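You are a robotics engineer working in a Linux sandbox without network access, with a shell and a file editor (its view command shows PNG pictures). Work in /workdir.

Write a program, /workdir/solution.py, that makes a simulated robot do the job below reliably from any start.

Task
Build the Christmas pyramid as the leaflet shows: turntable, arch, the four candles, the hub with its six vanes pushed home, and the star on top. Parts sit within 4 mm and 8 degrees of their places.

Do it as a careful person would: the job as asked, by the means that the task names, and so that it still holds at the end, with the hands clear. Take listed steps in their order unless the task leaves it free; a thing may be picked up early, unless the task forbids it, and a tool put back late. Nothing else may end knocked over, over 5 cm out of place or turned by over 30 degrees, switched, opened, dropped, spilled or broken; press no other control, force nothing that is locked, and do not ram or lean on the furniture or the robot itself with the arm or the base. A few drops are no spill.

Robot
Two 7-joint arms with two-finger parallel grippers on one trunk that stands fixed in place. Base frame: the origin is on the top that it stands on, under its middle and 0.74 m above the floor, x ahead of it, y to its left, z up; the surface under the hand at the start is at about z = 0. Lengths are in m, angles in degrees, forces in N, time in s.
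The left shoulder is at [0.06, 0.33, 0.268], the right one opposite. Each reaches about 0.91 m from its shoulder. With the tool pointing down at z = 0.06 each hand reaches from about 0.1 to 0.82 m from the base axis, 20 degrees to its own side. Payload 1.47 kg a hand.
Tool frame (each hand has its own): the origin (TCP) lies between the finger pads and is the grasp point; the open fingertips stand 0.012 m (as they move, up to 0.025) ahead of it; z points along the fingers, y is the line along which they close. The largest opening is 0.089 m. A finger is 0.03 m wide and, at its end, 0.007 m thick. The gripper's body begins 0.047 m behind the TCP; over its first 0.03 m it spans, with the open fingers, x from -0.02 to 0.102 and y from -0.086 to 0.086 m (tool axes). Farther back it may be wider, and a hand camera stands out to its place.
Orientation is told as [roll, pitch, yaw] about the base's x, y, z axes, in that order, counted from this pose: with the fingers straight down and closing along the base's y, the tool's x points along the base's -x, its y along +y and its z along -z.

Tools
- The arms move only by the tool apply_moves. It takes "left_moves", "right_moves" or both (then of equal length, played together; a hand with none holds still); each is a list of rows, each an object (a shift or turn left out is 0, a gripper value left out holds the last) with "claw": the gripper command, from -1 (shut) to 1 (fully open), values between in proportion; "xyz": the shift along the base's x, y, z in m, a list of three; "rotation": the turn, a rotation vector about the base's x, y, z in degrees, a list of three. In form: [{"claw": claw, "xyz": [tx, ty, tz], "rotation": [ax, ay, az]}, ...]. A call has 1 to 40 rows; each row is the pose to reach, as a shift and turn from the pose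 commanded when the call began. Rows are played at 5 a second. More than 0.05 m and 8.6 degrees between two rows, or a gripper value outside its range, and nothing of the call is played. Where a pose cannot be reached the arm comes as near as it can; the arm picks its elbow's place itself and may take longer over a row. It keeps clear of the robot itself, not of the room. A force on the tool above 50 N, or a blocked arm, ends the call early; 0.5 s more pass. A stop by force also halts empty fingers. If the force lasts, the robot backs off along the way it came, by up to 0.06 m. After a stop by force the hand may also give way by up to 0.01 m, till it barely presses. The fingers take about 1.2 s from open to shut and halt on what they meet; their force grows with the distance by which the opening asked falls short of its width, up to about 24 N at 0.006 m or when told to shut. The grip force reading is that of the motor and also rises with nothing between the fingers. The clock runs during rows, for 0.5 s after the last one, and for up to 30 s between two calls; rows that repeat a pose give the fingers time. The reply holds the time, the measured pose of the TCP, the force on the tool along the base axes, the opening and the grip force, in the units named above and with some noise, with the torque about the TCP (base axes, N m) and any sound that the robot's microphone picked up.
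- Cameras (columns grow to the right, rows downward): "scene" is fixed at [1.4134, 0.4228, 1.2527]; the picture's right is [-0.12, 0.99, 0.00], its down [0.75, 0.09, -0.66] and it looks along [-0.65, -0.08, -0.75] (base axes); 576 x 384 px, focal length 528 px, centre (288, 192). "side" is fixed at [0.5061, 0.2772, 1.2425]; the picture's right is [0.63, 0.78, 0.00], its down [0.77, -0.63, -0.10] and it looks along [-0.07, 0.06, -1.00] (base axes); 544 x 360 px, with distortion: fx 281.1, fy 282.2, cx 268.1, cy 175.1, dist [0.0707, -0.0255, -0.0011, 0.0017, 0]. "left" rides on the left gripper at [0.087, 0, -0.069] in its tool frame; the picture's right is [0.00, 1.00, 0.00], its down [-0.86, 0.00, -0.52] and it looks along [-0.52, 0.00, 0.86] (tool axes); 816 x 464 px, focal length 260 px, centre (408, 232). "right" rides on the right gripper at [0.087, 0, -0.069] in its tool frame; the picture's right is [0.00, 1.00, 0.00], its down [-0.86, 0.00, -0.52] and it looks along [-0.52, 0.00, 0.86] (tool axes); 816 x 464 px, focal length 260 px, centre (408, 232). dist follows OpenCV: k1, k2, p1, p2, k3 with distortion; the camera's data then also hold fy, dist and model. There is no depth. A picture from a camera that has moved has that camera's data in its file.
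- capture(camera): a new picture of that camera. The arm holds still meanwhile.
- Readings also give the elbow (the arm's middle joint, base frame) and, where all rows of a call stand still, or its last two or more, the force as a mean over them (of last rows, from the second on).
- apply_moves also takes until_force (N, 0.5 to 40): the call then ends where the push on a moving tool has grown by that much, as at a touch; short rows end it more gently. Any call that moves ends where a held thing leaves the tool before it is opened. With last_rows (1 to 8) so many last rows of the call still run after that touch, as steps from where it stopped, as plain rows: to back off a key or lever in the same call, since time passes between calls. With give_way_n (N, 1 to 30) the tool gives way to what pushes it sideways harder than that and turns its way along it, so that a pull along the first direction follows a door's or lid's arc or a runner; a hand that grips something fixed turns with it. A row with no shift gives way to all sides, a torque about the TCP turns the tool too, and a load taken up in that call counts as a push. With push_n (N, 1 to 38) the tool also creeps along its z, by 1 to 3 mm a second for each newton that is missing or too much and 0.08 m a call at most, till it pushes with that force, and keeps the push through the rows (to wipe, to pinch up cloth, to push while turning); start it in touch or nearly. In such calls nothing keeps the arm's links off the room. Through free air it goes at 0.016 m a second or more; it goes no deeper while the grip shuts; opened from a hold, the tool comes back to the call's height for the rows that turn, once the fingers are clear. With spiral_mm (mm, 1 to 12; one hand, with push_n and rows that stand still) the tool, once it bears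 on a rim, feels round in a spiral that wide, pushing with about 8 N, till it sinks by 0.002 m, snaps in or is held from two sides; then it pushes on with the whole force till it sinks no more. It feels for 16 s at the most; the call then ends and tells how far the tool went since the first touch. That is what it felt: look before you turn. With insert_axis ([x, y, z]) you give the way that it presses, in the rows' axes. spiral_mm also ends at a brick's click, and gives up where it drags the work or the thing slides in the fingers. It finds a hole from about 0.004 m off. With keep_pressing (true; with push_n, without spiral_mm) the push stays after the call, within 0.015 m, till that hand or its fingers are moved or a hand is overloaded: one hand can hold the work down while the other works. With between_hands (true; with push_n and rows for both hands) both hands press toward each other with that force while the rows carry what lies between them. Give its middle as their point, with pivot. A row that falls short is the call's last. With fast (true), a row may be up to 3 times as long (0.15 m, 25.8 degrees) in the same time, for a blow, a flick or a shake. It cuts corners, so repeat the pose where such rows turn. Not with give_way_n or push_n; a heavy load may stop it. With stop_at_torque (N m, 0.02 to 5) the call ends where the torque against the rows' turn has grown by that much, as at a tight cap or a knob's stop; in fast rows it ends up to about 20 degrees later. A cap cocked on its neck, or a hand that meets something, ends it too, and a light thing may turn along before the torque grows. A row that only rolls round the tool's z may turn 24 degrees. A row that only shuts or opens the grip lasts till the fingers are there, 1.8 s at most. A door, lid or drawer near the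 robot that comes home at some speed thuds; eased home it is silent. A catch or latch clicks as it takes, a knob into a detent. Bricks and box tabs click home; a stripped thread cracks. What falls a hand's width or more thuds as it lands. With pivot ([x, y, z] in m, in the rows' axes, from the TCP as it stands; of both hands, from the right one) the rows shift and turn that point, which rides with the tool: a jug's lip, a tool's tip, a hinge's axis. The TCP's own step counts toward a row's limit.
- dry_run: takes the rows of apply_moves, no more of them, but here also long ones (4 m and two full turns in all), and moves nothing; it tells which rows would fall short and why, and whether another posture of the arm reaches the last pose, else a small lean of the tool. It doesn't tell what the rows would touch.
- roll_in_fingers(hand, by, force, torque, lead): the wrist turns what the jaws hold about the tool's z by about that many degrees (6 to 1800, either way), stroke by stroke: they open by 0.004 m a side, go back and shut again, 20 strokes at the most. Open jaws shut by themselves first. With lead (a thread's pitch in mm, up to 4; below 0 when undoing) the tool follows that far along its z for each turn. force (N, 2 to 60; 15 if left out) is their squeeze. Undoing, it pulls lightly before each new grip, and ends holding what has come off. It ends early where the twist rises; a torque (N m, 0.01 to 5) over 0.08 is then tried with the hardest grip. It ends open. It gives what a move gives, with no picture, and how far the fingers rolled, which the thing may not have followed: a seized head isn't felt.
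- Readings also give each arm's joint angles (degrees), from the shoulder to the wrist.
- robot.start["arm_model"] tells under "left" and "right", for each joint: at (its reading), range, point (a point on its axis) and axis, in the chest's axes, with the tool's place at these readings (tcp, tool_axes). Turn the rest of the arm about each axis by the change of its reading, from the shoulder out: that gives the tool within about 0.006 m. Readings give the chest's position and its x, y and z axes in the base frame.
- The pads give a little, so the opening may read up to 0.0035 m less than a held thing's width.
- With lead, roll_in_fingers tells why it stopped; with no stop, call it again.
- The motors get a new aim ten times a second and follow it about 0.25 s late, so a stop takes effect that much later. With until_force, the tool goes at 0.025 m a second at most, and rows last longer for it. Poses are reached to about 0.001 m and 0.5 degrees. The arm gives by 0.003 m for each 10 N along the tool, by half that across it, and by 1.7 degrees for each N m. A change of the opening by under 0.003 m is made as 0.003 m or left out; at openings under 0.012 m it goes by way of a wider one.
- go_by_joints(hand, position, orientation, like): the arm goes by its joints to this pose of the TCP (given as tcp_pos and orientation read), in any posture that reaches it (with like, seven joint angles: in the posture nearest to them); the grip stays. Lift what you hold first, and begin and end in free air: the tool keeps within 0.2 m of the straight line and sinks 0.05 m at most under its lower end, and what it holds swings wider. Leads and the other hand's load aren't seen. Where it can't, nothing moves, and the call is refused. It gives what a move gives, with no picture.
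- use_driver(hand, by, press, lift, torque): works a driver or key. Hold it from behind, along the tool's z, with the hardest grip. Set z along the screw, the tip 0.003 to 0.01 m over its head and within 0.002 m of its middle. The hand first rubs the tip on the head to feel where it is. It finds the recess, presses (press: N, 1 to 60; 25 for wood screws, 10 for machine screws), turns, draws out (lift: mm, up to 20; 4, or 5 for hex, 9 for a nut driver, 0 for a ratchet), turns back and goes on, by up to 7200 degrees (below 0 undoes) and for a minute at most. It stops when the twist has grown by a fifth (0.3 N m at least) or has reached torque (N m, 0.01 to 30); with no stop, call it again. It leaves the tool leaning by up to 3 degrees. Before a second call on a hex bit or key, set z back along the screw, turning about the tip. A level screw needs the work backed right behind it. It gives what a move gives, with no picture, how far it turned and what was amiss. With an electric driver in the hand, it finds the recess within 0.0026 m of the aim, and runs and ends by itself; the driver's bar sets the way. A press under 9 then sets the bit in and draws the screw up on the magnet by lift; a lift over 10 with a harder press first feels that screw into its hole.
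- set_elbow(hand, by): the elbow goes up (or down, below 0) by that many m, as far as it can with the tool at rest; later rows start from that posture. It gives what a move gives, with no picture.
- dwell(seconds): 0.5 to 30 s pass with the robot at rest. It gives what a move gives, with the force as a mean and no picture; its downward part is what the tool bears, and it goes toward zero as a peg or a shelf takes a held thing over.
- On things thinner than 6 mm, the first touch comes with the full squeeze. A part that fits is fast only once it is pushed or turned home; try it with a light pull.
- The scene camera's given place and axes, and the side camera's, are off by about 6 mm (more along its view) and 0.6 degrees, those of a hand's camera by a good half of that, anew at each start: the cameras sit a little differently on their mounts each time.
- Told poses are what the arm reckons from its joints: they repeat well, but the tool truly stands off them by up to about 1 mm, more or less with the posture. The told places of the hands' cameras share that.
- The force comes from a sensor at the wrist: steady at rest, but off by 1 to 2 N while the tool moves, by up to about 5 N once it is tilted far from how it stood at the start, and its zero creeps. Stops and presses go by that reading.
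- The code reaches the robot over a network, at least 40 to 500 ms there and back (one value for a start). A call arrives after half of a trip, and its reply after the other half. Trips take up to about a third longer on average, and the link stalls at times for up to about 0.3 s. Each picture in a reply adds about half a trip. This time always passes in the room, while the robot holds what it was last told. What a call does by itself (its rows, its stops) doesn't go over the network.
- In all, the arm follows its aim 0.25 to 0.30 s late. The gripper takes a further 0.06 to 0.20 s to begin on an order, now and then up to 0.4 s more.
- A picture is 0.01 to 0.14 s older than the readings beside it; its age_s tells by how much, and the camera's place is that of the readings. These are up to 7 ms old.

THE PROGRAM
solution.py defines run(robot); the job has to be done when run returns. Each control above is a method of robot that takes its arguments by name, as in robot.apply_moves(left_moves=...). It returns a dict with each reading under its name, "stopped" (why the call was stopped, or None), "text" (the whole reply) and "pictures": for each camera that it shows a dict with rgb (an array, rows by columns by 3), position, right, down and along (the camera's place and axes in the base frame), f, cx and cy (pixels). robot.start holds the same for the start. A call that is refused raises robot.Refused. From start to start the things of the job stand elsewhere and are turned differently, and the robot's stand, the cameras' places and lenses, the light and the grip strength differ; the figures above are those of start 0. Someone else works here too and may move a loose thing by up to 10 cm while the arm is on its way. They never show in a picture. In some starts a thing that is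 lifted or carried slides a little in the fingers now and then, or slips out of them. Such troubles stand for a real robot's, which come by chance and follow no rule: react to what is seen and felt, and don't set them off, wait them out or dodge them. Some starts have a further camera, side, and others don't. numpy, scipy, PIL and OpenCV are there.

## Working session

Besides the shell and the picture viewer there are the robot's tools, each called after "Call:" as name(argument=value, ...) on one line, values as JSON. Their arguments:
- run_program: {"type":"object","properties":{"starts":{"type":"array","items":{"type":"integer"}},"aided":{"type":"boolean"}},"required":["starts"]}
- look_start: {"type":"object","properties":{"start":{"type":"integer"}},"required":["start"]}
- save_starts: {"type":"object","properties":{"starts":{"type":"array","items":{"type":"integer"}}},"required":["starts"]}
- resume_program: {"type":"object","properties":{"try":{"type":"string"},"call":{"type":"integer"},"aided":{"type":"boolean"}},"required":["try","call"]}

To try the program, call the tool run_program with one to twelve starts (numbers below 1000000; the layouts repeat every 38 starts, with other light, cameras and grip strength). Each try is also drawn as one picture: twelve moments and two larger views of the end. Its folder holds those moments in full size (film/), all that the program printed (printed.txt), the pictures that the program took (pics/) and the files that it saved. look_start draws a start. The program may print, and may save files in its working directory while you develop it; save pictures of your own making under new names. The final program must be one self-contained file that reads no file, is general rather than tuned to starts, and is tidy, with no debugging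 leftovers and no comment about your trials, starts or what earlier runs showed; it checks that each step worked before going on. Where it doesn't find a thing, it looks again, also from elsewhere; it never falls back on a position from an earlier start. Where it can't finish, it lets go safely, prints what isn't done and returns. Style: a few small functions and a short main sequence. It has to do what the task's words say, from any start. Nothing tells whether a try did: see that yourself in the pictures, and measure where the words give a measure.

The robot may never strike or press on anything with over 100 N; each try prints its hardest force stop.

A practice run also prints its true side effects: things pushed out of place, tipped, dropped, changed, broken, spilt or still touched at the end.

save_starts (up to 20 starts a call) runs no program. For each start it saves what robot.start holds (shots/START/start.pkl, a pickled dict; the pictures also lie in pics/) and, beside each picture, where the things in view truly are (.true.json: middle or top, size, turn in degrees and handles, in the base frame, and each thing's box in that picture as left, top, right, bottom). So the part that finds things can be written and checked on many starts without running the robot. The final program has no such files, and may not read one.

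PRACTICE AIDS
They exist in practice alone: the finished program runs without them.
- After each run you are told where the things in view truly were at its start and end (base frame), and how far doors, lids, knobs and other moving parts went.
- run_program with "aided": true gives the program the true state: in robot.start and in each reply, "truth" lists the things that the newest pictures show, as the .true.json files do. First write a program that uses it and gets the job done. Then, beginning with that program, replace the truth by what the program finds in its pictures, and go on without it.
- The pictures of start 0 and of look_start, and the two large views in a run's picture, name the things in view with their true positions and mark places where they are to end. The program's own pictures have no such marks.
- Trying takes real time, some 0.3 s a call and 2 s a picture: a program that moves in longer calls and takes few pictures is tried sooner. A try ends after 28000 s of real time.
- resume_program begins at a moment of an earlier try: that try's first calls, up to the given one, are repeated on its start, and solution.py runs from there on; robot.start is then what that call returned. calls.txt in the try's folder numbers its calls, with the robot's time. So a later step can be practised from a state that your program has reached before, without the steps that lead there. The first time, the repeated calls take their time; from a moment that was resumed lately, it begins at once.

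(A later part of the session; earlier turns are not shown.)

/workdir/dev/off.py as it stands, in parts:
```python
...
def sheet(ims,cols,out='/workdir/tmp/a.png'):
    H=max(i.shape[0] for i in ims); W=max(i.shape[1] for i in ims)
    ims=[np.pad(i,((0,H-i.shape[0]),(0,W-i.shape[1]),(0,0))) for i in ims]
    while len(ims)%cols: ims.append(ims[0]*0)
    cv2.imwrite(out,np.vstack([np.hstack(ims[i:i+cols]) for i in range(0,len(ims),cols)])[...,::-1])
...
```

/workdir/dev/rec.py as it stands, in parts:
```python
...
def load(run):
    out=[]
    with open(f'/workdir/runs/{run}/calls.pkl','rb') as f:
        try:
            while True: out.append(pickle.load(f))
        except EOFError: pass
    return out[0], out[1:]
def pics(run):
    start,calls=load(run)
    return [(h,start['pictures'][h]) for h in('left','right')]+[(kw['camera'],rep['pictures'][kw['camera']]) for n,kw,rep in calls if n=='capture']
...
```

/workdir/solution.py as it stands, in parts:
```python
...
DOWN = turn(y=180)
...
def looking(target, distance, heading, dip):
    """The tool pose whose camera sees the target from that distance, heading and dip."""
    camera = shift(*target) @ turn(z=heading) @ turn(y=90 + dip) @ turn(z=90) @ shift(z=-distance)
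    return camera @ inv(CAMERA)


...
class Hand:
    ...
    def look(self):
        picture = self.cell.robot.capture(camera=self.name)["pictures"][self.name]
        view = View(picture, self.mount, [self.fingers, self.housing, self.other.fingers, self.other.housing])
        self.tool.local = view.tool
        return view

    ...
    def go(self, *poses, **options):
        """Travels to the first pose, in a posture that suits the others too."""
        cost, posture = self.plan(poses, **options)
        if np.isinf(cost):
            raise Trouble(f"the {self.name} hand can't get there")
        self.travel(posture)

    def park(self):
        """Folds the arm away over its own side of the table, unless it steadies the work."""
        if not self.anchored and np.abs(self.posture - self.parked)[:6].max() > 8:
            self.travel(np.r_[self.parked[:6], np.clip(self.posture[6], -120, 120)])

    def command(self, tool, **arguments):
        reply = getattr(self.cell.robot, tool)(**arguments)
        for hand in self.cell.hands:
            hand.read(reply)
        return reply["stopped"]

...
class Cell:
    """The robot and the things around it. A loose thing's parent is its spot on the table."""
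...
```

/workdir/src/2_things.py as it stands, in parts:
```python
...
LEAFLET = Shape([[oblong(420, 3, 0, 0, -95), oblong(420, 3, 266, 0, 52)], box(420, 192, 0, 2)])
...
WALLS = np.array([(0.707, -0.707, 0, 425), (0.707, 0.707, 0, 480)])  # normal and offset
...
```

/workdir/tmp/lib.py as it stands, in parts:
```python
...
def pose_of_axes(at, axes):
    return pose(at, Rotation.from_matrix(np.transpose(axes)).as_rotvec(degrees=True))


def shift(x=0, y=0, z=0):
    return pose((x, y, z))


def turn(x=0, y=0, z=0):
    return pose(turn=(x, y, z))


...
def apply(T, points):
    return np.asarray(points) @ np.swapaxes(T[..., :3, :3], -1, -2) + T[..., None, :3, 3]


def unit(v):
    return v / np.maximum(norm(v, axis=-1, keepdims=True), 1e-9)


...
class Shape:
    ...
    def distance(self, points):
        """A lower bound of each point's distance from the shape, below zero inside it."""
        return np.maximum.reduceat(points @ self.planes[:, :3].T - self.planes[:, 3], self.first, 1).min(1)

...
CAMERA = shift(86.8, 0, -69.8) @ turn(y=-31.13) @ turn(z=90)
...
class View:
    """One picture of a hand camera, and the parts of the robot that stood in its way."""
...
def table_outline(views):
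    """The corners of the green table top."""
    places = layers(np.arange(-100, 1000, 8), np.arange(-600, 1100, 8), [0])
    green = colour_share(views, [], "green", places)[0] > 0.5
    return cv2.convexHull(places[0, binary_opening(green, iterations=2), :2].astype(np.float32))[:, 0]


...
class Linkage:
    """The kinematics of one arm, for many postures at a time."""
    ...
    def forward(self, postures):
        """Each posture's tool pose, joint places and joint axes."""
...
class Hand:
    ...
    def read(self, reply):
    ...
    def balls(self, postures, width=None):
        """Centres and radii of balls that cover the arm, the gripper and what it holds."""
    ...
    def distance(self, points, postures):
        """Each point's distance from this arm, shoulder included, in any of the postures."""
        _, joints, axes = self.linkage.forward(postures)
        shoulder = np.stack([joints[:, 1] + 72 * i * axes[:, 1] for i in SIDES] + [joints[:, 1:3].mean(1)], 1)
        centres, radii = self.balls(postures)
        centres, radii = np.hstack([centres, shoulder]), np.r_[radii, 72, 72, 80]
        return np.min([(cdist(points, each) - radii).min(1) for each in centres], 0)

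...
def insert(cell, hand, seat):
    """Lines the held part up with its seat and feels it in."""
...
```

View /workdir/tmp/a.png

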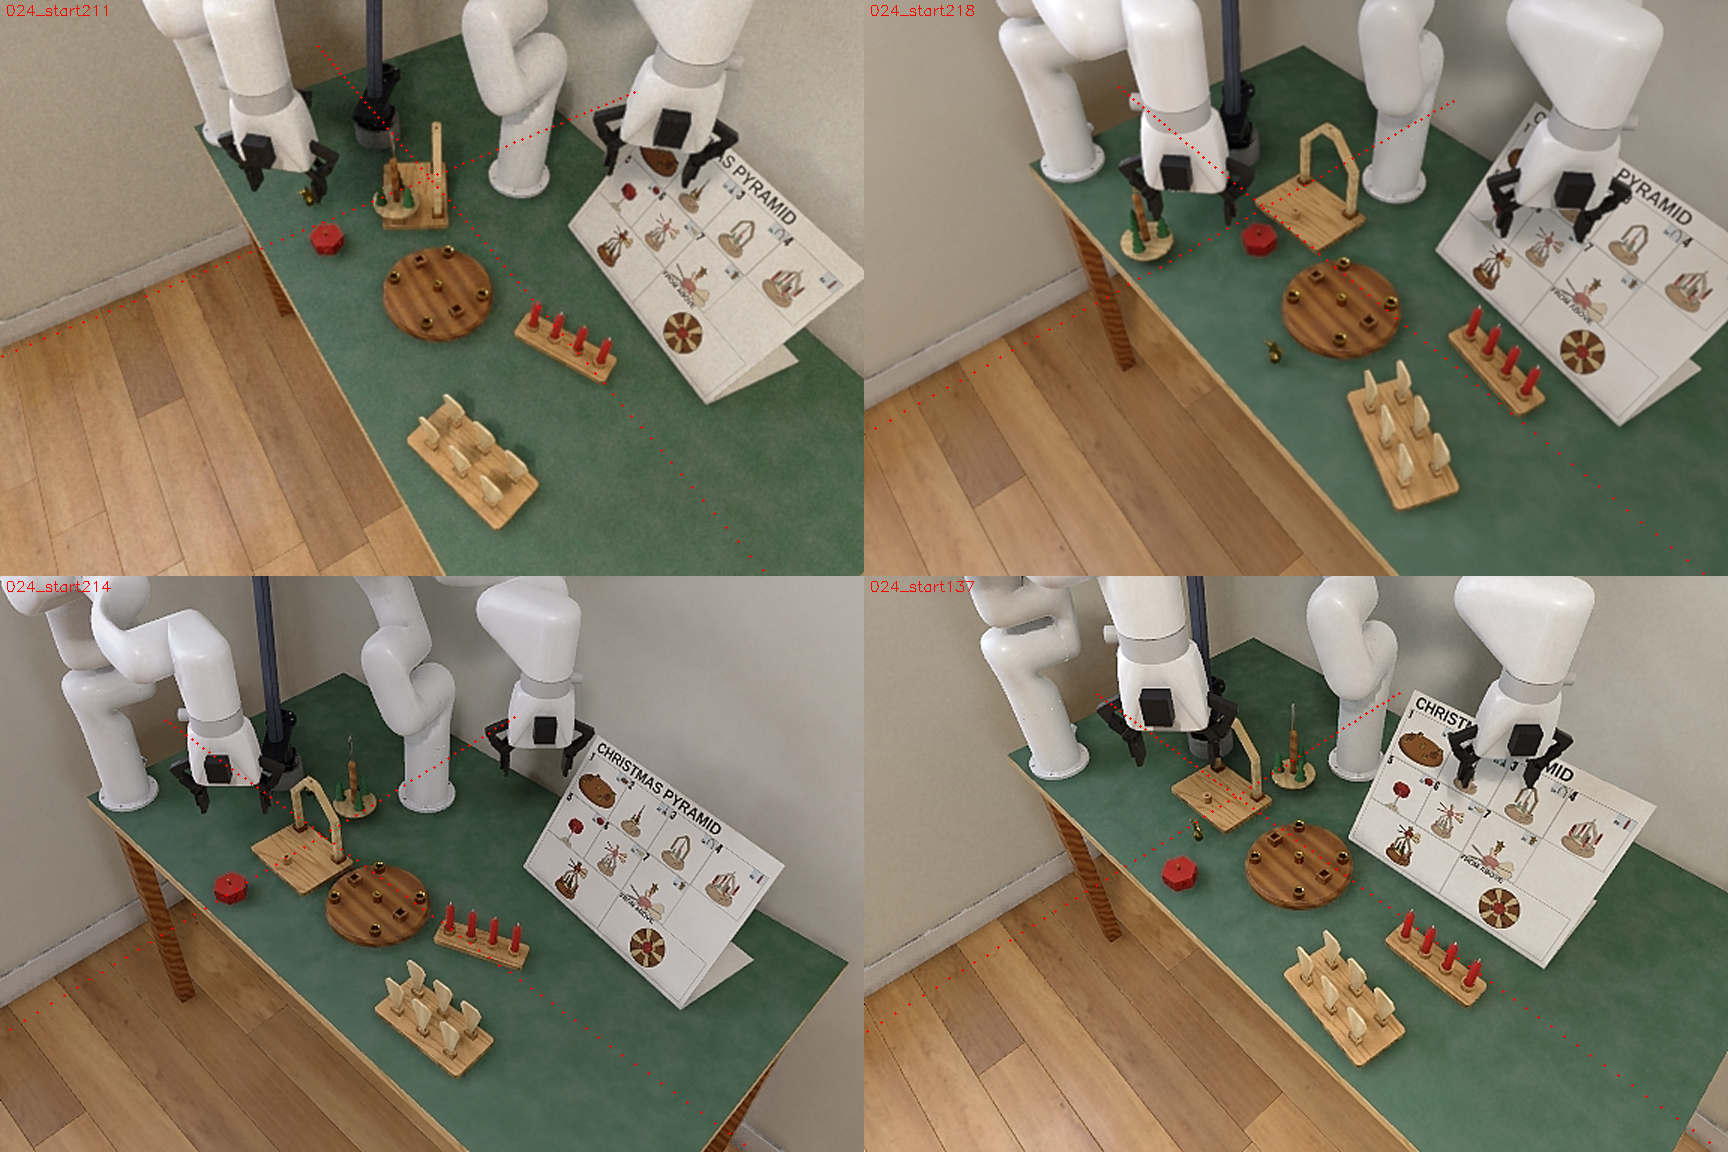

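```bash
cd /workdir; cat > tmp/w2.py <<'E'
import sys,glob,os; sys.path.insert(0,'/workdir/dev'); from off import *
for d in sorted(glob.glob('runs/019*')+glob.glob('runs/02[0-4]*')):
    run=os.path.basename(d)
    try: start,calls=load(run)
    except Exception as e: continue
    L=Linkage(start,'left')
    P=pics(run)
    V=[View(p,CAMERA) for h,p in P[:9]]
    T=table_outline(V)
    e=[-(T@w[:2]).min() for w in WALLS]
    free=[];lean=[]
    for name,kw,rep in calls:
        if isinstance(rep,str) or 'left_joint angles' not in rep: continue
        q=rep['left_joint angles']; _,j,ax=L.forward(q); 
        d=-(j[0]@WALLS[0,:3])
        if 'leant' in rep['text']: lean.append((np.round(q[:4]).astype(int).tolist(),d[2:4].round().tolist(),rep['text'].split('the left ')[1].split(' leant')[0]))
        else: free.append((d[2:4].max().round(),np.round(q[:4]).astype(int).tolist()))
    print(run,'edges',np.round(e),'free max',sorted(free)[-1:],'LEAN',lean[:1],lean[-1:])
print(L.points.round(1),L.zero)
print(L.forward(np.zeros(7))[1].round(1))
E
OMP_NUM_THREADS=1 python tmp/w2.py 2>&1 | sed 's/np.float64//g' | cut -c1-260
```

```text
019_start2 edges [404. 150.] free max [((354.0), [17, -39, -1, 136])] LEAN [([70, -46, 0, 151], [381.0, 347.0], 'upper arm')] [([69, -38, 1, 112], [356.0, 318.0], 'upper arm')]
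019_start38 edges [399. 167.] free max [((354.0), [17, -39, 0, 136])] LEAN [] []
019_start50 edges [393. 144.] free max [((354.0), [17, -39, 0, 136])] LEAN [] []
019_start57 edges [393. 139.] free max [((354.0), [17, -39, 0, 136])] LEAN [] []
022_start114 edges [393. 150.] free max [((358.0), [100, -82, -26, 167])] LEAN [([98, -84, -28, 171], [364.0, 341.0], 'upper arm')] [([102, -85, -30, 170], [351.0, 327.0], 'upper arm')]
022_start116 edges [393. 139.] free max [((348.0), [12, -39, 3, 136])] LEAN [([-17, -57, 5, 160], [306.0, 289.0], 'forearm')] [([-17, -57, 5, 160], [306.0, 289.0], 'forearm')]
022_start137 edges [257. 139.] free max [((353.0), [101, -83, -25, 169])] LEAN [] []
022_start149 edges [393. 139.] free max [((356.0), [94, -59, -4, 164])] LEAN [([93, -60, -5, 168], [361.0, 340.0], 'upper arm')] [([96, -60, -7, 164], [350.0, 328.0], 'upper arm')]
024_start116 edges [393. 139.] free max [((354.0), [16, -40, 2, 126])] LEAN [([-17, -57, 5, 160], [307.0, 289.0], 'forearm')] [([-17, -57, 5, 160], [307.0, 289.0], 'forearm')]
024_start137 edges [257. 139.] free max [((354.0), [101, -82, -24, 168])] LEAN [([99, -83, -26, 172], [363.0, 341.0], 'upper arm')] [([-7, 52, -12, 73], [48.0, 37.0], 'upper arm')]
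024_start202 edges [404. 144.] free max [((348.0), [13, -39, 2, 136])] LEAN [([-14, -57, 2, 160], [319.0, 302.0], 'forearm')] [([-16, -33, -1, 146], [269.0, 248.0], 'forearm')]
024_start205 edges [399. 156.] free max [((351.0), [97, -63, -18, 169])] LEAN [([-17, -57, 4, 160], [307.0, 290.0], 'forearm')] [([-20, 31, -15, 109], [128.0, 122.0], 'forearm')]
024_start211 edges [393. 139.] free max [((352.0), [98, -65, -3, 161])] LEAN [([97, -66, -6, 167], [357.0, 339.0], 'upper arm')] [([-14, -54, 3, 132], [312.0, 294.0], 'forearm')]
024_start212 edges [399. 150.] free max [((356.0), [71, -39, -1, 147])] LEAN [] []
024_start214 edges [393. 156.] free max [((361.0), [98, -77, -24, 171])] LEAN [] []
024_start218 edges [354. 161.] free max [((358.0), [93, -58, -4, 163])] LEAN [([94, -59, -8, 167], [354.0, 331.0], 'upper arm')] [([-6, -51, 9, 137], [333.0, 306.0], 'forearm')]
[[ 60.1 330.  268.1]
 [ 60.1 330.  268.1]
 [ 37.2 263.  552.4]
 [ 84.3 284.4 561.3]
 [394.9 444.2 525.9]
 [394.9 444.2 525.9]
 [461.  481.8 429. ]] [-71.1  -13.99  45.75 118.49  10.43  71.62 150.41]
[[[  60.1  330.   268.1]
  [  60.1  330.   268.1]
  [  60.1  330.   561.1]
  [ 112.6  329.9  561.1]
  [  35.1  330.   903.6]
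  [  35.1  330.   903.6]
  [ -40.9  330.  1000.6]]]
```

```bash
cd /workdir; for r in 116 202 205; do grep -B3 -A3 "forearm leant" runs/024_start$r/log.txt | cut -c1-300; echo; done; ls runs/024_start116/film
```

```text
   [50 177s/3.8] go_by_j right t=91.3 [139.3  97.7 511.4] [-0.1, 0.2, -126.8] F [0.4, 0.0, -0.6] w 13.9 [ 67   4  13  64  -1 112  27] 
   [51 180s/3.2] go_by_j right t=93.1 [401.2 237.8 260.9] [-0.1, -0.5, -135.0] F [0.2, 0.1, -0.7] w 13.9 [59 45  1 46  0 89 14] 
   watch 236 19
   [52 189s/9.5] go_by_j left t=99.4 [318.8 322.8 243. ] [1.5, -18.2, -49.5] F [-0.1, 1.0, 0.7] w 44.9 [-17 -57   5 160  21  68 110] the left forearm leant on something, up to 59 N | | | stopped (left hand): the arm was blocked (forearm on something outside); the commanded pose is now the mea
   watch 272 17
   [53 192s/2.9] go_by_j left t=100.7 [369.4 349.2 241.7] [-0.2, -18.7, -75.0] F [-0.4, 0.8, 0.2] w 44.9 [-14 -33  -2 146  19  69  82] | 
   [54 194s/1.7] capture right

   [49 202s/4.7] go_by_j right t=97.5 [152.7  86.2 512.3] [0.1, -0.1, -126.1] F [-0.1, 0.2, -0.7] w 14.0 [ 71   2   7  66   0 112  24] 
   [50 206s/3.5] go_by_j right t=99.4 [399.9 236.7 260.5] [-0.1, -0.3, -135.0] F [0.2, 0.1, -0.5] w 14.0 [58 44  2 48 -1 88 14] 
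   watch 217 19
   [51 210s/3.8] go_by_j left t=101.6 [317.5 322.2 243.3] [0.0, -18.0, -44.4] F [0.5, -0.2, 0.7] w 88.7 [-14 -57   2 160  18  68 118] the left forearm leant on something, up to 35 N | | | stopped (left hand): the arm was blocked (forearm on something outside); the commanded pose is now the mea
   watch 255 17
   [52 213s/3.8] go_by_j left t=103.3 [369.3 349.9 240.3] [-0.1, -19.0, -75.2] F [0.5, 0.1, 0.1] w 88.7 [-16 -33  -1 146  20  69  81] the left forearm leant on something, up to 23 N | | 
   [53 215s/1.7] capture right
   [54 217s/2.1] capture left
   see base 0.80 [399.3 236.8  -0.4] y-135.1 t0.1 e[-0.8 -0.1  0.1] | arch 0.78 [399.3 237.   92.8] y44.8 t0.3 e[-0.3 -0.2 -0.2]

   [69 266s/5.1] go_by_j right t=156.8 [173.4 102.4 512.4] [0.1, 0.0, -127.3] F [0.3, 0.0, -0.4] w 14.1 [ 68   7   8  60  -1 113  23] 
   [70 270s/3.9] go_by_j right t=158.7 [400.6 237.6 261.3] [0.0, -0.2, -135.0] F [0.7, 0.0, -0.6] w 14.1 [58 44  3 47 -2 88 15] 
   watch 235 19
   [71 282s/12.2] go_by_j left t=165.5 [317.7 323.3 243.3] [1.0, -18.3, -48.5] F [-0.5, 0.6, -1.3] w 44.9 [-17 -57   4 160  21  68 111] the left forearm leant on something, up to 56 N | | | stopped (left hand): the arm was blocked (forearm on something outside); the commanded pose is now the mea
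   watch 272 17
   [72 286s/3.9] go_by_j left t=167.3 [370.  350.5 241.6] [-0.2, -18.9, -75.1] F [-0.8, -0.1, -1.8] w 44.9 [-14 -33  -2 146  19  69  81] | 
   [73 288s/2.2] capture right
--
   [219 825s/9.0] apply_m left t=472.6 [676.7 306.8 129.4] [0.0, 0.1, -110.2] F [0.0, -0.6, -0.3] w 3.3  | 
   [220 831s/5.7] go_by_j left t=474.9 [676.2 306.8 199.1] [0.0, 0.1, -110.2] F [0.1, -0.6, -0.2] w 3.3 [-21  34  32  80 -18  71  82] | 
   [221 840s/8.9] go_by_j left t=477.6 [309.8 520.9 389.7] [0.1, -0.1, 7.4] F [0.2, -0.5, -0.1] w 3.3 [-38 -30   0 118   0  92 150] | 
   [222 850s/10.0] go_by_j left t=480.8 [433.  362.6 211.8] [-89.6, 35.0, -15.0] F [-3.8, -0.3, -4.3] w 3.3 [-21  34 -16 104  52 126 150] the left forearm leant on something, up to 6 N | | 
   [223 853s/2.7] capture left
   [224 856s/3.3] capture right
   see hub 0.77 [399.6 233.9 198.4] y15.5 t0.1 e[-0.4 -2.1  0.4] | vane 0.85 [412.  286.4 212. ] y165.1 t89.6 e[ 0.3 -2.1  0.3]
--
   [286 1156s/2.8] capture right
   see hub 0.72 [399.4 235.5 198.5] y134.8 t0.6 e[ 0.3 -0.7  0.5] | vane 0.85 [411.5 287.6 211.6] y165.0 t90.0 e[ 0.6 -0.9  0.6]
   off [ 0.81 -2.29 40.62] [ 0.61 -0.11 -1.09] slip [0.86 0.04 9.77] [ 0.   -0.5   0.86]
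   [287 1163s/6.5] apply_m left t=611.0 [427.7 341.9 213.3] [-89.1, 35.6, -14.5] F [-3.7, -0.3, -5.0] w 3.3  the left forearm leant on something, up to 5 N | | 
   [288 1165s/2.3] capture left
   [289 1168s/2.7] capture right
   see hub 0.74 [399.5 234.1 198. ] y135.0 t0.6 e[ 0.5 -2.1 -0. ] | vane 0.82 [408.2 266.2 212.6] y165.9 t89.2 e[ 0.1 -2.2  0.3]

00_0s.png
01_41s.png
02_67s.png
03_105s.png
04_136s.png
05_173s.png
06_215s.png
07_270s.png
08_337s.png
09_442s.png
10_545s.png
11_671s.png
```

```bash
cd /workdir; cat src/[1-6]*.py > tmp/x.py; cat >> tmp/x.py <<'E'

def run(robot):
    cell = Cell(robot)
    L, R = cell.left, cell.right
    cell.floor = 280
    def goto(h, q):
        tool = h.linkage.forward(np.array(q, float))[0][0]
        o = Rotation.from_matrix((tool @ DOWN)[:3, :3]).as_euler("xyz", degrees=True)
        try: h.command("go_by_joints", hand=h.name, position=list(tool[:3, 3] / 1000), orientation=list(o), like=list(map(float, q)))
        except cell.robot.Refused: pass
    R.park()
    for q in [(0, 10, 0, 80, 0, 80, 0), (0, 35, 0, 50, 0, 60, 0), (-20, 35, 0, 50, 0, 20, 0)]:
        goto(L, q)
        for c in ('scene', 'side'): robot.capture(camera=c)
        j = L.linkage.forward(L.posture)[1][0]
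        for target, d, heading, dip in [(j[3], 520, 95, 5), (j[4], 480, 95, 5), (j[3], 480, 140, 10)]:
            cell.floor = 280
            try: R.go(looking(target, d, heading, dip)); R.look()
            except Trouble as e: print(e)
        R.park()
E
cat tmp/x.py dev/tail.py > solution.py; python -m py_compile solution.py
```

```text
(no output)
```

Call:
run_program(starts=[0], aided=true)

```text
start 0: the program ran to its end; ended at 30 s after 20 calls; force stops 0; side effects: none; picture: runs/025_start0/film.png
truly, at the start (base frame, m): pyramid turntable middle [0.151, 0.069, 0.11], turned -40.0 degrees; pyramid arch middle [0.134, 0.191, 0.094], turned 48.0 degrees; pyramid hub middle [0.272, 0.009, 0.019], turned 10.0 degrees; pyramid star middle [0.114, -0.109, 0.026], turned 44.0 degrees; pyramid vane middle [0.65, 0.277, 0.055], turned -40.0 degrees; pyramid vane middle [0.689, 0.323, 0.055], turned -40.0 degrees; pyramid vane middle [0.727, 0.369, 0.055], turned -40.0 degrees; pyramid vane middle [0.612, 0.309, 0.055], turned -40.0 degrees; pyramid vane middle [0.65, 0.355, 0.055], turned -40.0 degrees; pyramid vane middle [0.689, 0.401, 0.055], turned -40.0 degrees; pyramid candle middle [0.504, 0.378, 0.049], turned 45.0 degrees; pyramid candle middle [0.533, 0.408, 0.049], turned 45.0 degrees; pyramid candle middle [0.563, 0.438, 0.049], turned 45.0 degrees; pyramid candle middle [0.592, 0.468, 0.049], turned 45.0 degrees; candle block middle [0.548, 0.423, 0.012], turned 45.0 degrees; leaflet middle [0.539, 0.702, 0.133], turned 55.0 degrees
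truly, at the end (base frame, m): pyramid turntable middle [0.151, 0.069, 0.11], turned -40.0 degrees; pyramid arch middle [0.134, 0.191, 0.094], turned 48.0 degrees; pyramid hub middle [0.272, 0.009, 0.019], turned 10.0 degrees; pyramid star middle [0.114, -0.109, 0.026], turned 44.0 degrees; pyramid vane middle [0.65, 0.277, 0.055], turned -40.0 degrees; pyramid vane middle [0.689, 0.323, 0.055], turned -40.0 degrees; pyramid vane middle [0.727, 0.369, 0.055], turned -40.0 degrees; pyramid vane middle [0.612, 0.309, 0.055], turned -40.0 degrees; pyramid vane middle [0.65, 0.355, 0.055], turned -40.0 degrees; pyramid vane middle [0.689, 0.401, 0.055], turned -40.0 degrees; pyramid candle middle [0.504, 0.378, 0.049], turned 45.0 degrees; pyramid candle middle [0.533, 0.408, 0.049], turned 45.0 degrees; pyramid candle middle [0.563, 0.438, 0.049], turned 45.0 degrees; pyramid candle middle [0.592, 0.468, 0.049], turned 45.0 degrees
```

```bash
cd /workdir; cut -c1-200 runs/025_start0/log.txt; cat > tmp/w3.py <<'E'
import sys,glob,os; sys.path.insert(0,'/workdir/dev'); from off import *
start,calls=load('025_start0'); L=Linkage(start,'left'); print(Linkage(start,'right').forward(np.zeros(7))[1].round(1), L.forward(np.zeros(7))[2].round(2), L.forward(np.zeros(7))[0].round(2))
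def links(q):
    angle=np.radians(np.atleast_2d(q)-L.zero)[...,None,None]
    T=np.eye(4)+np.sin(angle)*L.screws+(1-np.cos(angle))*(L.screws@L.screws)
    for i in range(1,7): T[:,i]=T[:,i-1]@T[:,i]
    return T[0]
Z=links(np.zeros(7))
exec(open('tmp/balls.py').read())
ims=[];state=start
for name,kw,rep in calls:
    if isinstance(rep,str): continue
    if name!='capture': state=rep; continue
    p=rep['pictures'][kw['camera']]; q=state['left_joint angles']; T=links(q)
    s=2
    im=cv2.resize(np.asarray(p['rgb']),None,fx=s,fy=s,interpolation=cv2.INTER_CUBIC)
    C=pose_of_axes(np.multiply(p['position'],1000),[p[k] for k in('right','down','along')])
    for k,x,y,z,r in BALLS:
        c=apply(inv(C)@T[k]@inv(Z[k]),[L.points[0]+(x,y,z)])[0]
        d=norm(c); u=c/d; a=unit(np.cross(u,[0,1,.1])); b=np.cross(u,a); t=np.linspace(0,2*np.pi,50)[:,None]
        P=c*(1-r*r/d/d)+r*np.sqrt(max(1-r*r/d/d,0))*(np.cos(t)*a+np.sin(t)*b)
        if P[:,2].min()>10: cv2.polylines(im,[((p['f']*P[:,:2]/P[:,2:]+[p['cx'],p['cy']])*s).astype(np.int32)],True,[(255,0,0),(0,0,255),(255,0,255),(0,160,0),(255,128,0),(0,200,200),(0,0,0)][k],1,cv2.LINE_AA)
    ims.append(im)
import pickle; pickle.dump(ims,open('tmp/ims.pkl','wb'))
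sel=[int(a) for a in sys.argv[1:]]
sheet([cv2.resize(i,None,fx=.35,fy=.35,interpolation=cv2.INTER_AREA) for i in ims],3) if not sel else sheet([ims[i] for i in sel],1)
E
cat > tmp/balls.py <<'E'
BALLS=[(0,0,0,0,55),(2,0,0,293,10),(2,52.5,0,293,50),(3,-25,0,293,10),(4,-25,0,635.5,45),(5,-101,0,635.5,45),(5,-101,0,732,45)]
E
python tmp/w3.py
```

```text
   [1 2s/2.0] go_by_j right t=2.1 [ 370.  -384.8  541.1] [0.0, 0.0, -70.1] F [-0.1, -0.1, -0.3] w 88.7 [ -10  -16    0   80    0  117 -120] 
   [2 4s/1.8] go_by_j right t=3.7 [ 370.  -384.5  390.5] [-0.2, 0.0, -70.1] F [0.0, -0.2, 0.2] w 88.7 [  -8  -30   -1  118   -1   92 -119] 
   [3 7s/3.3] go_by_j left t=7.7 [623.3 329.8 395. ] [0.3, 9.9, -179.9] F [-0.2, 0.0, 0.0] w 88.7 [ 0 10  0 80  0 80  0] 
   [4 9s/2.0] capture scene
   [5 10s/1.0] capture side
   [6 15s/4.9] go_by_j right t=13.7 [200.1 -78.6 621.7] [0.1, -53.8, 94.7] F [1.6, 0.0, 0.8] w 88.7 [ 23 -46  -2 108  49  94 121] 
   [7 18s/2.9] capture right
the right hand can't get there
the right hand can't get there
   [8 21s/2.3] go_by_j right t=16.1 [ 370.1 -384.4  390.8] [0.2, -0.1, 50.1] F [0.0, 0.0, -0.1] w 88.7 [-10 -30   0 118   0  92 120] 
   [9 22s/1.3] go_by_j left t=17.8 [809.1 329.8 426. ] [-0.3, 34.8, 179.9] F [-0.1, -0.1, 0.4] w 88.7 [ 0 35  0 50  0 60  0] 
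   [10 23s/1.2] capture scene
   [11 25s/1.4] capture side
   [12 27s/2.5] go_by_j right t=20.1 [307.1 -79.  552.1] [-0.2, -53.8, 95.2] F [1.5, -0.1, 1.1] w 88.7 [ 10 -35   0 113  54  93 103] 
   [13 29s/1.5] capture right
the right hand can't get there
the right hand can't get there
   [14 32s/2.6] go_by_j right t=22.4 [ 369.9 -385.1  391. ] [-0.1, 0.0, 67.3] F [-0.1, 0.2, 0.0] w 88.7 [-11 -30   1 118   0  92 102] 
   [15 33s/1.9] go_by_j left t=24.9 [815.1 604.6 594.9] [0.2, 74.9, -159.9] F [-0.3, -0.2, 0.2] w 88.7 [-20  35   0  50   0  20   0] 
   [16 35s/1.5] capture scene
   [17 36s/1.1] capture side
   [18 38s/2.3] go_by_j right t=27.2 [294.1  -6.8 551.9] [-0.5, -53.7, 95.4] F [1.4, -0.1, 1.0] w 88.7 [ 31 -33  -1 114  48  76 113] 
   [19 40s/1.6] capture right
the right hand can't get there
the right hand can't get there
   [20 42s/1.7] go_by_j right t=29.5 [ 369.5 -384.6  390.4] [0.2, -0.2, 57.1] F [0.1, 0.1, -0.3] w 88.7 [-11 -30   0 118   0  92 112] 
[[[  60.  -330.   268.1]
  [  60.  -330.   268.1]
  [  60.  -330.   561.1]
  [ 112.5 -330.   561.1]
  [  35.  -330.   903.6]
  [  35.  -330.   903.6]
  [ -41.  -330.  1000.6]]] [[[ 0.  0. -1.]
  [ 0.  1. -0.]
  [-0. -0. -1.]
  [-0.  1.  0.]
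  [-0. -0. -1.]
  [ 0.  1.  0.]
  [-0. -0. -1.]]] [[[  -1.     -0.      0.    -41.06]
  [   0.     -1.      0.    329.98]
  [   0.      0.      1.   1150.4 ]
  [   0.      0.      0.      1.  ]]]
```

View /workdir/tmp/a.png

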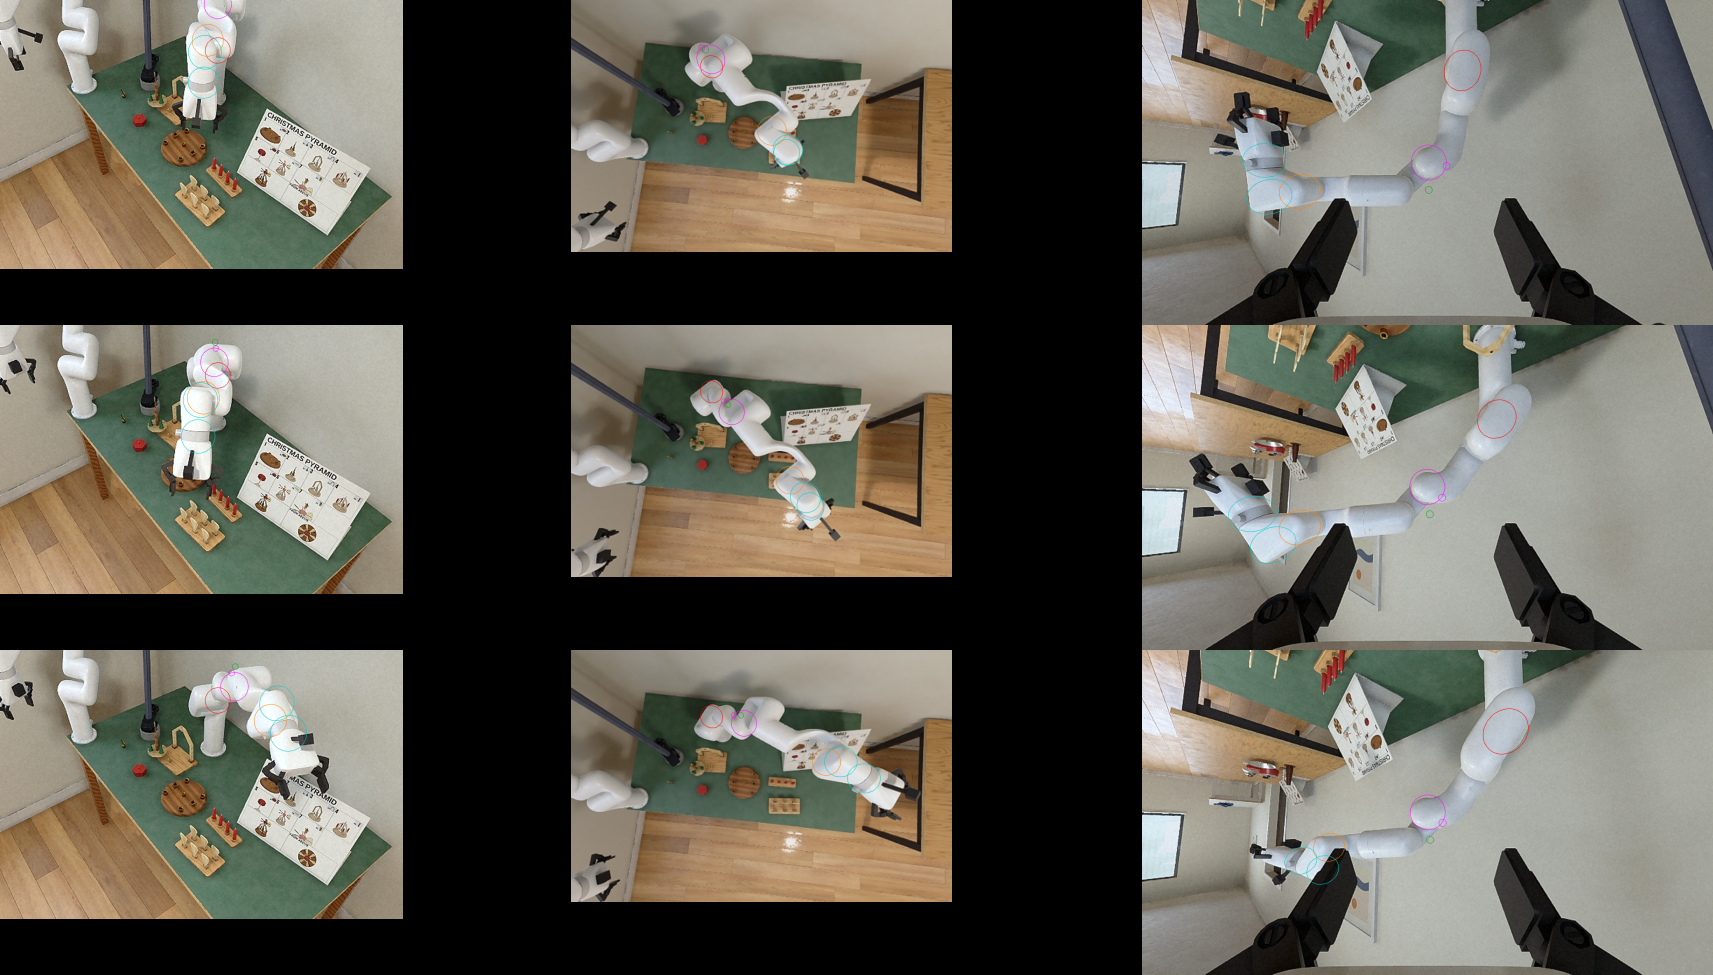

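```bash
cd /workdir; cat > tmp/balls.py <<'E'
BALLS=[(1,0,-65,0,58),(1,0,-55,90,55),(1,0,0,160,52),(0,0,45,0,58),(2,0,0,235,48),(2,52.5,-10,293,48),(3,52.5,72,293,50),(3,10,55,360,48),(3,-25,0,420,46),(4,-25,0,490,44),
(4,-25,50,560,40),(4,-25,70,635.5,42),(5,-25,-15,635.5,45),(5,-101,0,635.5,45),(5,-101,0,700,45)]
E
cat >> tmp/w3.py <<'E'
if sys.argv[1:]==['0']:
    sheet([cv2.resize(ims[4][40:480,270:760],None,fx=1.7,fy=1.7),cv2.resize(ims[7][40:480,270:860],None,fx=1.5,fy=1.5),ims[5][100:760,150:1150],cv2.resize(ims[3][0:480,380:800],None,fx=1.5,fy=1.5)],2)
E
python tmp/w3.py 0 >/dev/null
```

```text
(no output)
```

View /workdir/tmp/a.png

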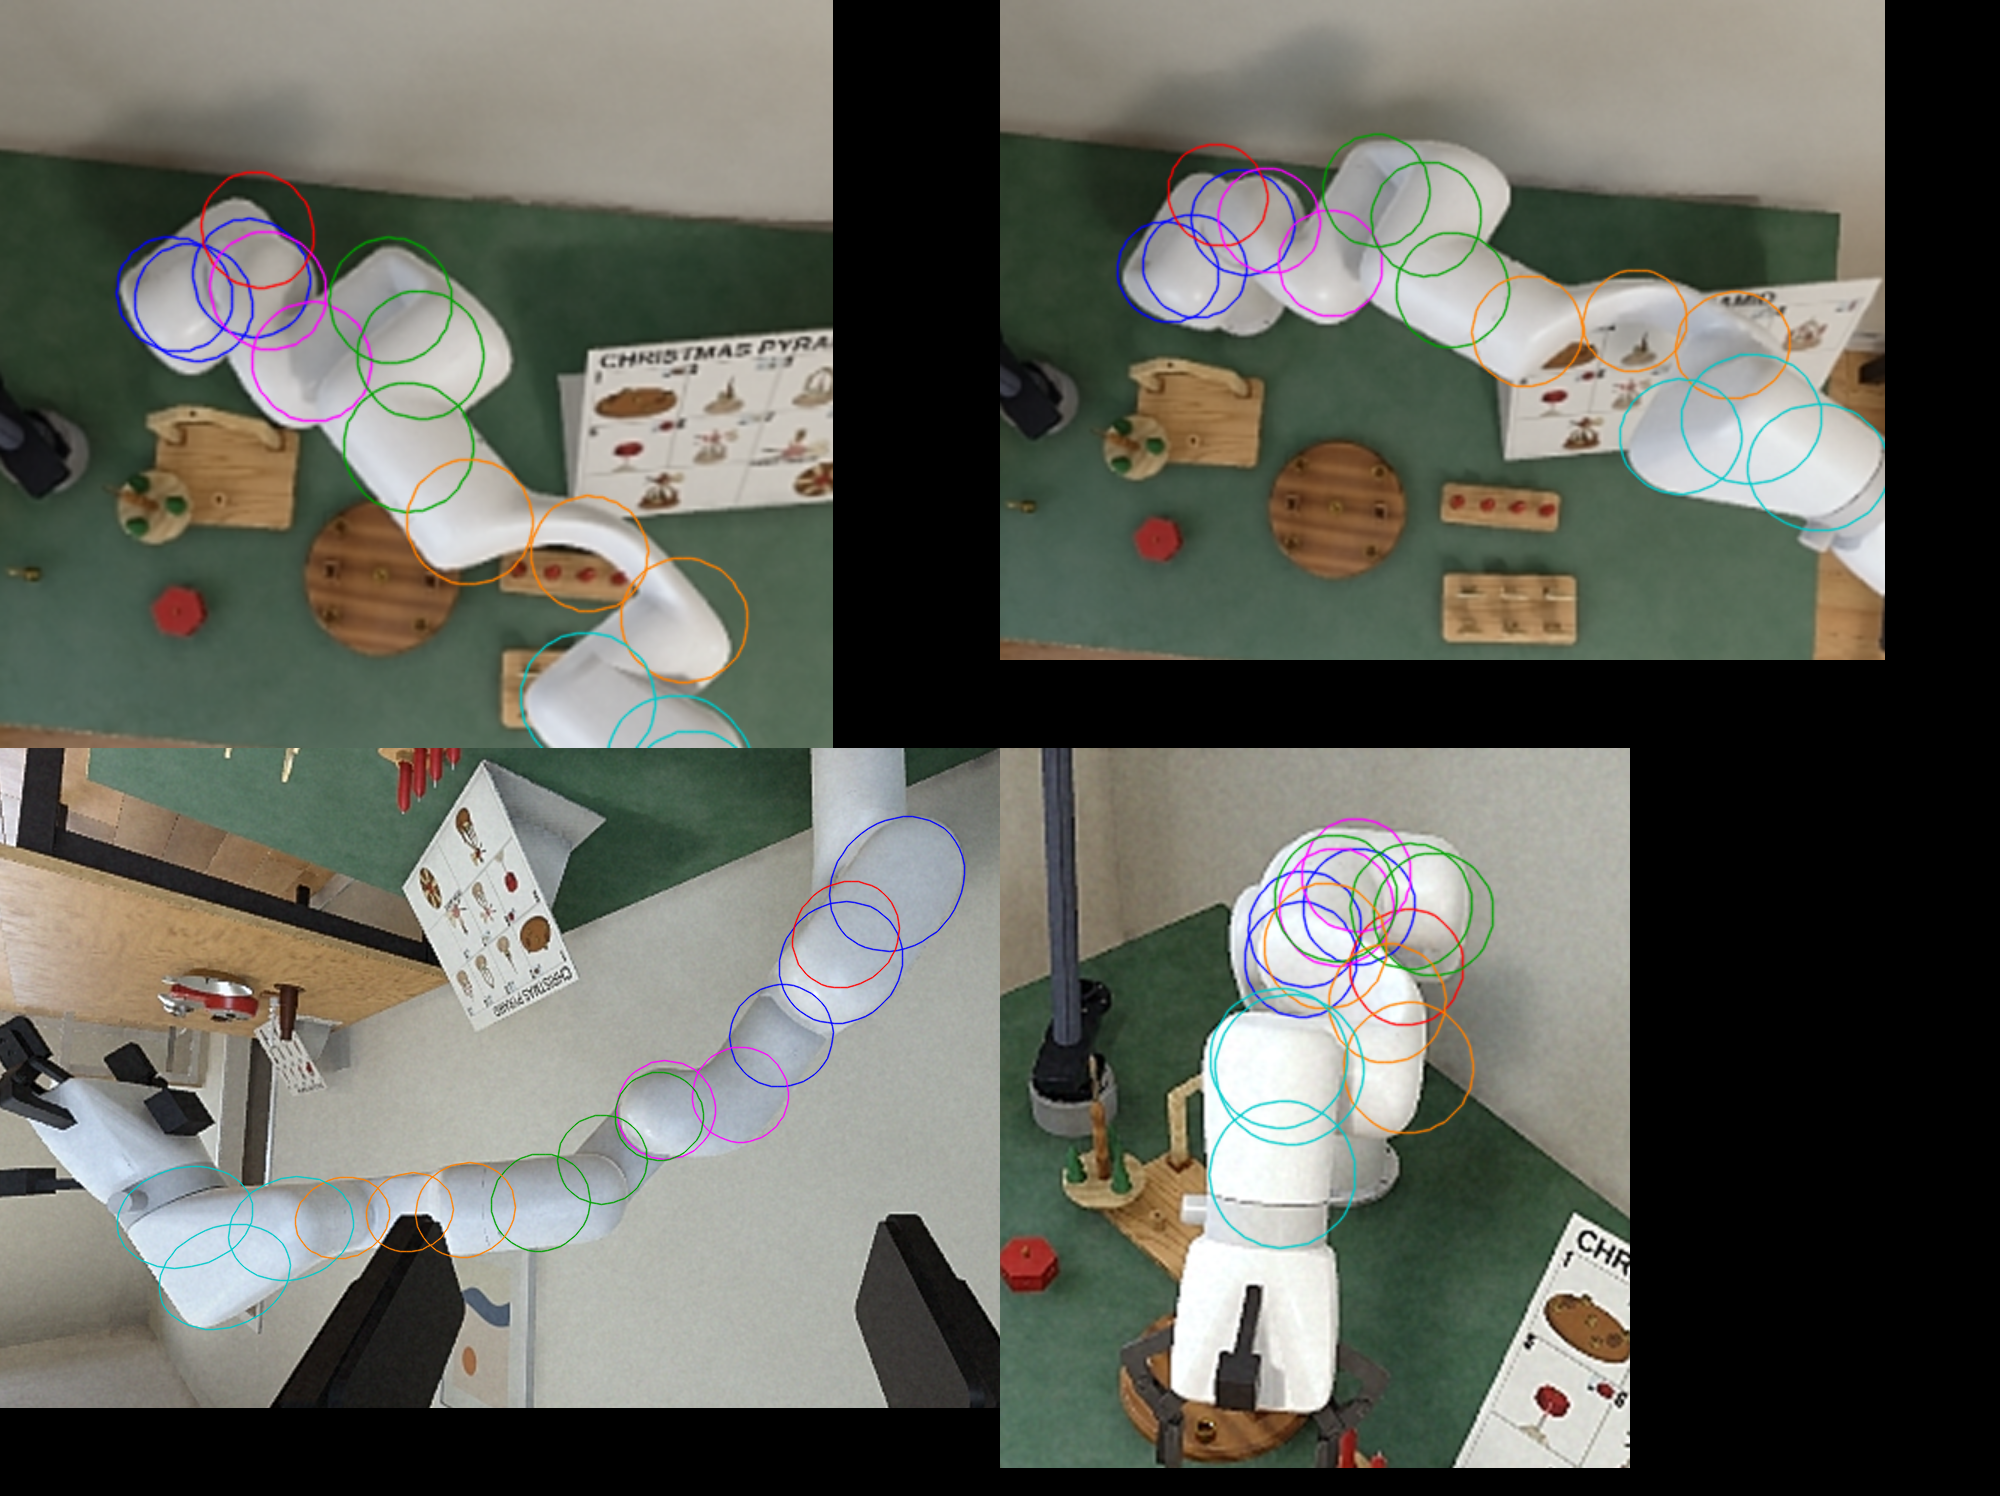

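```bash
cd /workdir; cat > tmp/balls.py <<'E'
BALLS=[(0,0,45,0,58),(1,0,-65,0,58),(1,0,-55,90,55),(1,0,0,160,52),(2,0,0,235,48),(2,52,-5,293,50),(3,52,72,293,50),(3,15,75,340,48),(3,-22,75,385,50),(3,-25,5,395,48),(3,-25,0,450,46),(4,-25,0,505,46),
(4,-25,55,570,40),(4,-25,70,635,42),(5,-25,-10,635,45),(5,-101,0,635,45),(5,-101,0,700,45)]
E
cat > tmp/w4.py <<'E'
import sys,glob,os; sys.path.insert(0,'/workdir/dev'); from off import *
exec(open('tmp/balls.py').read()); B=np.array(BALLS,float)
for d in sorted(glob.glob('runs/019*')+glob.glob('runs/02[0-4]*')):
    run=os.path.basename(d)
    try: start,calls=load(run)
    except Exception as e: continue
    L=Linkage(start,'left')
    def links(q):
        angle=np.radians(np.atleast_2d(q)-L.zero)[...,None,None]
        T=np.eye(4)+np.sin(angle)*L.screws+(1-np.cos(angle))*(L.screws@L.screws)
        for i in range(1,7): T[:,i]=T[:,i-1]@T[:,i]
        return T[0]
    Z=links(np.zeros(7)); k=B[:,0].astype(int)
    log=open(d+'/log.txt').read(); m=[l for l in log.split('\n') if l.startswith('find leaflet')]
    import re
    leaf=None
    if m: v=[float(x) for x in re.findall(r'-?[\d.]+',m[0])]; leaf=shift(*v[:3])@turn(z=v[3])
    free=[];lean=[];lf=[]
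    for name,kw,rep in calls:
        if isinstance(rep,str) or 'left_joint angles' not in rep: continue
        q=rep['left_joint angles']; c=apply((links(q)@inv(Z))[k],(L.points[0]+B[:,1:4])[:,None])[:,0]
        d=-(c@WALLS[0,:3])+B[:,4]
        g=LEAFLET.distance(apply(inv(leaf),c))-B[:,4] if leaf is not None else d*0
        if 'leant' in rep['text']: lean.append(f"{d.max():.0f}/{d.argmax()}{'S' if rep['stopped'] else ''} L{g.min():.0f}/{g.argmin()}")
        else: free.append((int(d.max()),int(d.argmax()))); lf.append((int(g.min()),int(g.argmin())))
    print(run,int(run.split('start')[1])%38,'free',sorted(free)[-1:],sorted(lf)[:1],'LEAN',', '.join(lean))
E
OMP_NUM_THREADS=1 python tmp/w4.py 2>&1 | cut -c1-260
```

```text
019_start2 2 free [(401, 6)] [(57, 13)] LEAN 400/5S L194/6, 400/5S L193/6, 398/5 L195/6, 400/5 L194/6, 400/5S L194/6, 371/4 L216/6
019_start38 0 free [(401, 6)] [(199, 16)] LEAN 
019_start50 12 free [(401, 6)] [(94, 13)] LEAN 
019_start57 19 free [(401, 6)] [(120, 0)] LEAN 
022_start114 0 free [(409, 6)] [(33, 6)] LEAN 395/5 L49/7, 381/5S L45/7
022_start116 2 free [(398, 6)] [(-22, 13)] LEAN 401/6S L158/16
022_start137 23 free [(397, 6)] [(18, 6)] LEAN 
022_start149 35 free [(407, 6)] [(15, 13)] LEAN 394/5 L99/4, 394/5S L100/4, 382/5S L92/4
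024_start116 2 free [(401, 6)] [(52, 13)] LEAN 401/6S L157/16
024_start137 23 free [(398, 6)] [(0, 3)] LEAN 394/5 L38/7, 394/5 L39/7, 382/5 L21/6, 399/6S L56/0, 288/0 L1/3, 284/0 L48/0, 288/0 L0/3, 284/0 L47/0
024_start202 12 free [(406, 6)] [(11, 13)] LEAN 413/6S L125/16, 361/6 L132/0
024_start205 15 free [(399, 6)] [(-32, 13)] LEAN 402/6S L115/16, 290/0 L-30/13, 290/0 L-22/13
024_start211 21 free [(406, 6)] [(15, 13)] LEAN 393/5 L35/3, 382/5S L40/3, 405/6S L88/0
024_start212 22 free [(409, 6)] [(-17, 13)] LEAN 
024_start214 24 free [(404, 6)] [(31, 6)] LEAN 
024_start218 28 free [(398, 6)] [(-12, 13)] LEAN 385/5S L50/3, 407/6S L112/0
```

```bash
cd /workdir; grep -h "heard" runs/02[0-4]*/log.txt | sed -E 's/.*heard: ([a-z ,]*).*/\1/' | sort | uniq -c; for r in 024_start202 024_start205 024_start116; do awk '/===== vane/{n++} /===== star/{n=0} n>0' runs/$r/log.txt | grep -B1 -E "^   height" | sed -E 's/^ *\[([0-9]+) .* F (\[[^]]*\]).*(stopped in row [0-9]+).*/\1 \2 \3/; s/^ *\[([0-9]+) .* F (\[[^]]*\]).*/\1 \2 nostop/' | grep -v '^--' | paste - - ; done; python - <<'E'
import sys; sys.path.insert(0,'/workdir/dev'); from rec import *
start,calls=load('024_start202')
for n,kw,rep in calls:
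    if not isinstance(rep,str) and kw.get('until_force')==8: print(rep['text'][-900:]); break
E
```

```text
      1 thud 
214 [3.6, 5.6, 0.1] nostop	   height [0.83 0.12 0.85]
244 [3.7, 6.5, 0.8] nostop	   height [1.   0.56 1.97]
275 [3.6, 5.6, -0.7] nostop	   height [-1.27 -0.45  0.54]
306 [2.3, 4.6, 0.4] nostop	   height [0.82 0.82 0.26]
336 [2.3, 4.0, -1.1] nostop	   height [0.51 0.4  0.68]
367 [2.7, 5.3, -0.8] nostop	   height [-1.23 -0.29  0.39]
229 [-1.9, 5.4, -7.8] nostop	   height [-0.55 -0.98  1.48]
260 [-2.6, 5.9, -7.1] nostop	   height [-0.74 -1.    1.11]
291 [-2.0, 5.7, -5.2] nostop	   height [-0.43 -0.97  1.3 ]
322 [-1.9, 4.6, -7.4] nostop	   height [-0.64 -1.11  0.94]
352 [-2.7, 5.4, -6.1] nostop	   height [-0.33 -0.75  0.96]
382 [-2.5, 5.3, -4.7] nostop	   height [-0.29 -0.6   1.13]
206 [9.6, 7.7, -2.8] nostop	   height [1.38 0.5  0.64]
236 [8.0, 8.3, 1.0] nostop	   height [1.34 0.41 1.72]
266 [7.9, 6.9, -0.8] nostop	   height [1.2  0.94 0.66]
296 [9.5, 6.5, 0.6] nostop	   height [1.57 0.46 0.71]
326 [9.0, 7.6, -1.1] nostop	   height [ 0.98 -0.04  1.01]
356 [8.2, 8.9, 1.3] nostop	   height [0.54 0.43 1.23]
time_s: 397.6
left_tcp_pos: [0.4259, 0.3387, 0.2119]
left_orientation: [-89.8, 36.2, -14.6]
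left_force: [3.6, 5.6, 0.1]
left_wrist_torque: [0.29, -0.15, 0.03]
left_width: 0.0032
left_gripper_force: 25.2
left_joint angles: [-18.9, 31.4, -16.3, 109.7, 52.9, 123.2, 150.9]
left_elbow: [0.2399, 0.407, 0.492]
right_tcp_pos: [0.3988, 0.2356, 0.2408]
right_orientation: [0.1, -0.4, -135.6]
right_force: [-2.8, -5.2, 0.8]
right_wrist_torque: [-0.17, 0.19, 0.05]
right_width: 0.056
right_gripper_force: 27.6
right_joint angles: [58.8, 42.3, 0.6, 54.1, -0.4, 84.1, 14.8]
right_elbow: [0.182, -0.128, 0.4491]
left joints allow a turn about the tool's z of: [340.0, -30.0]
chest position: [0.0002, 0.0, 0.2681]
chest axes: [[1.0, 0.0, 0.0], [0.0, 1.0, 0.0], [0.0, 0.0, 1.0]]
hardest press of base, trunk or arm so far: 35 N
stops so far: 1
```

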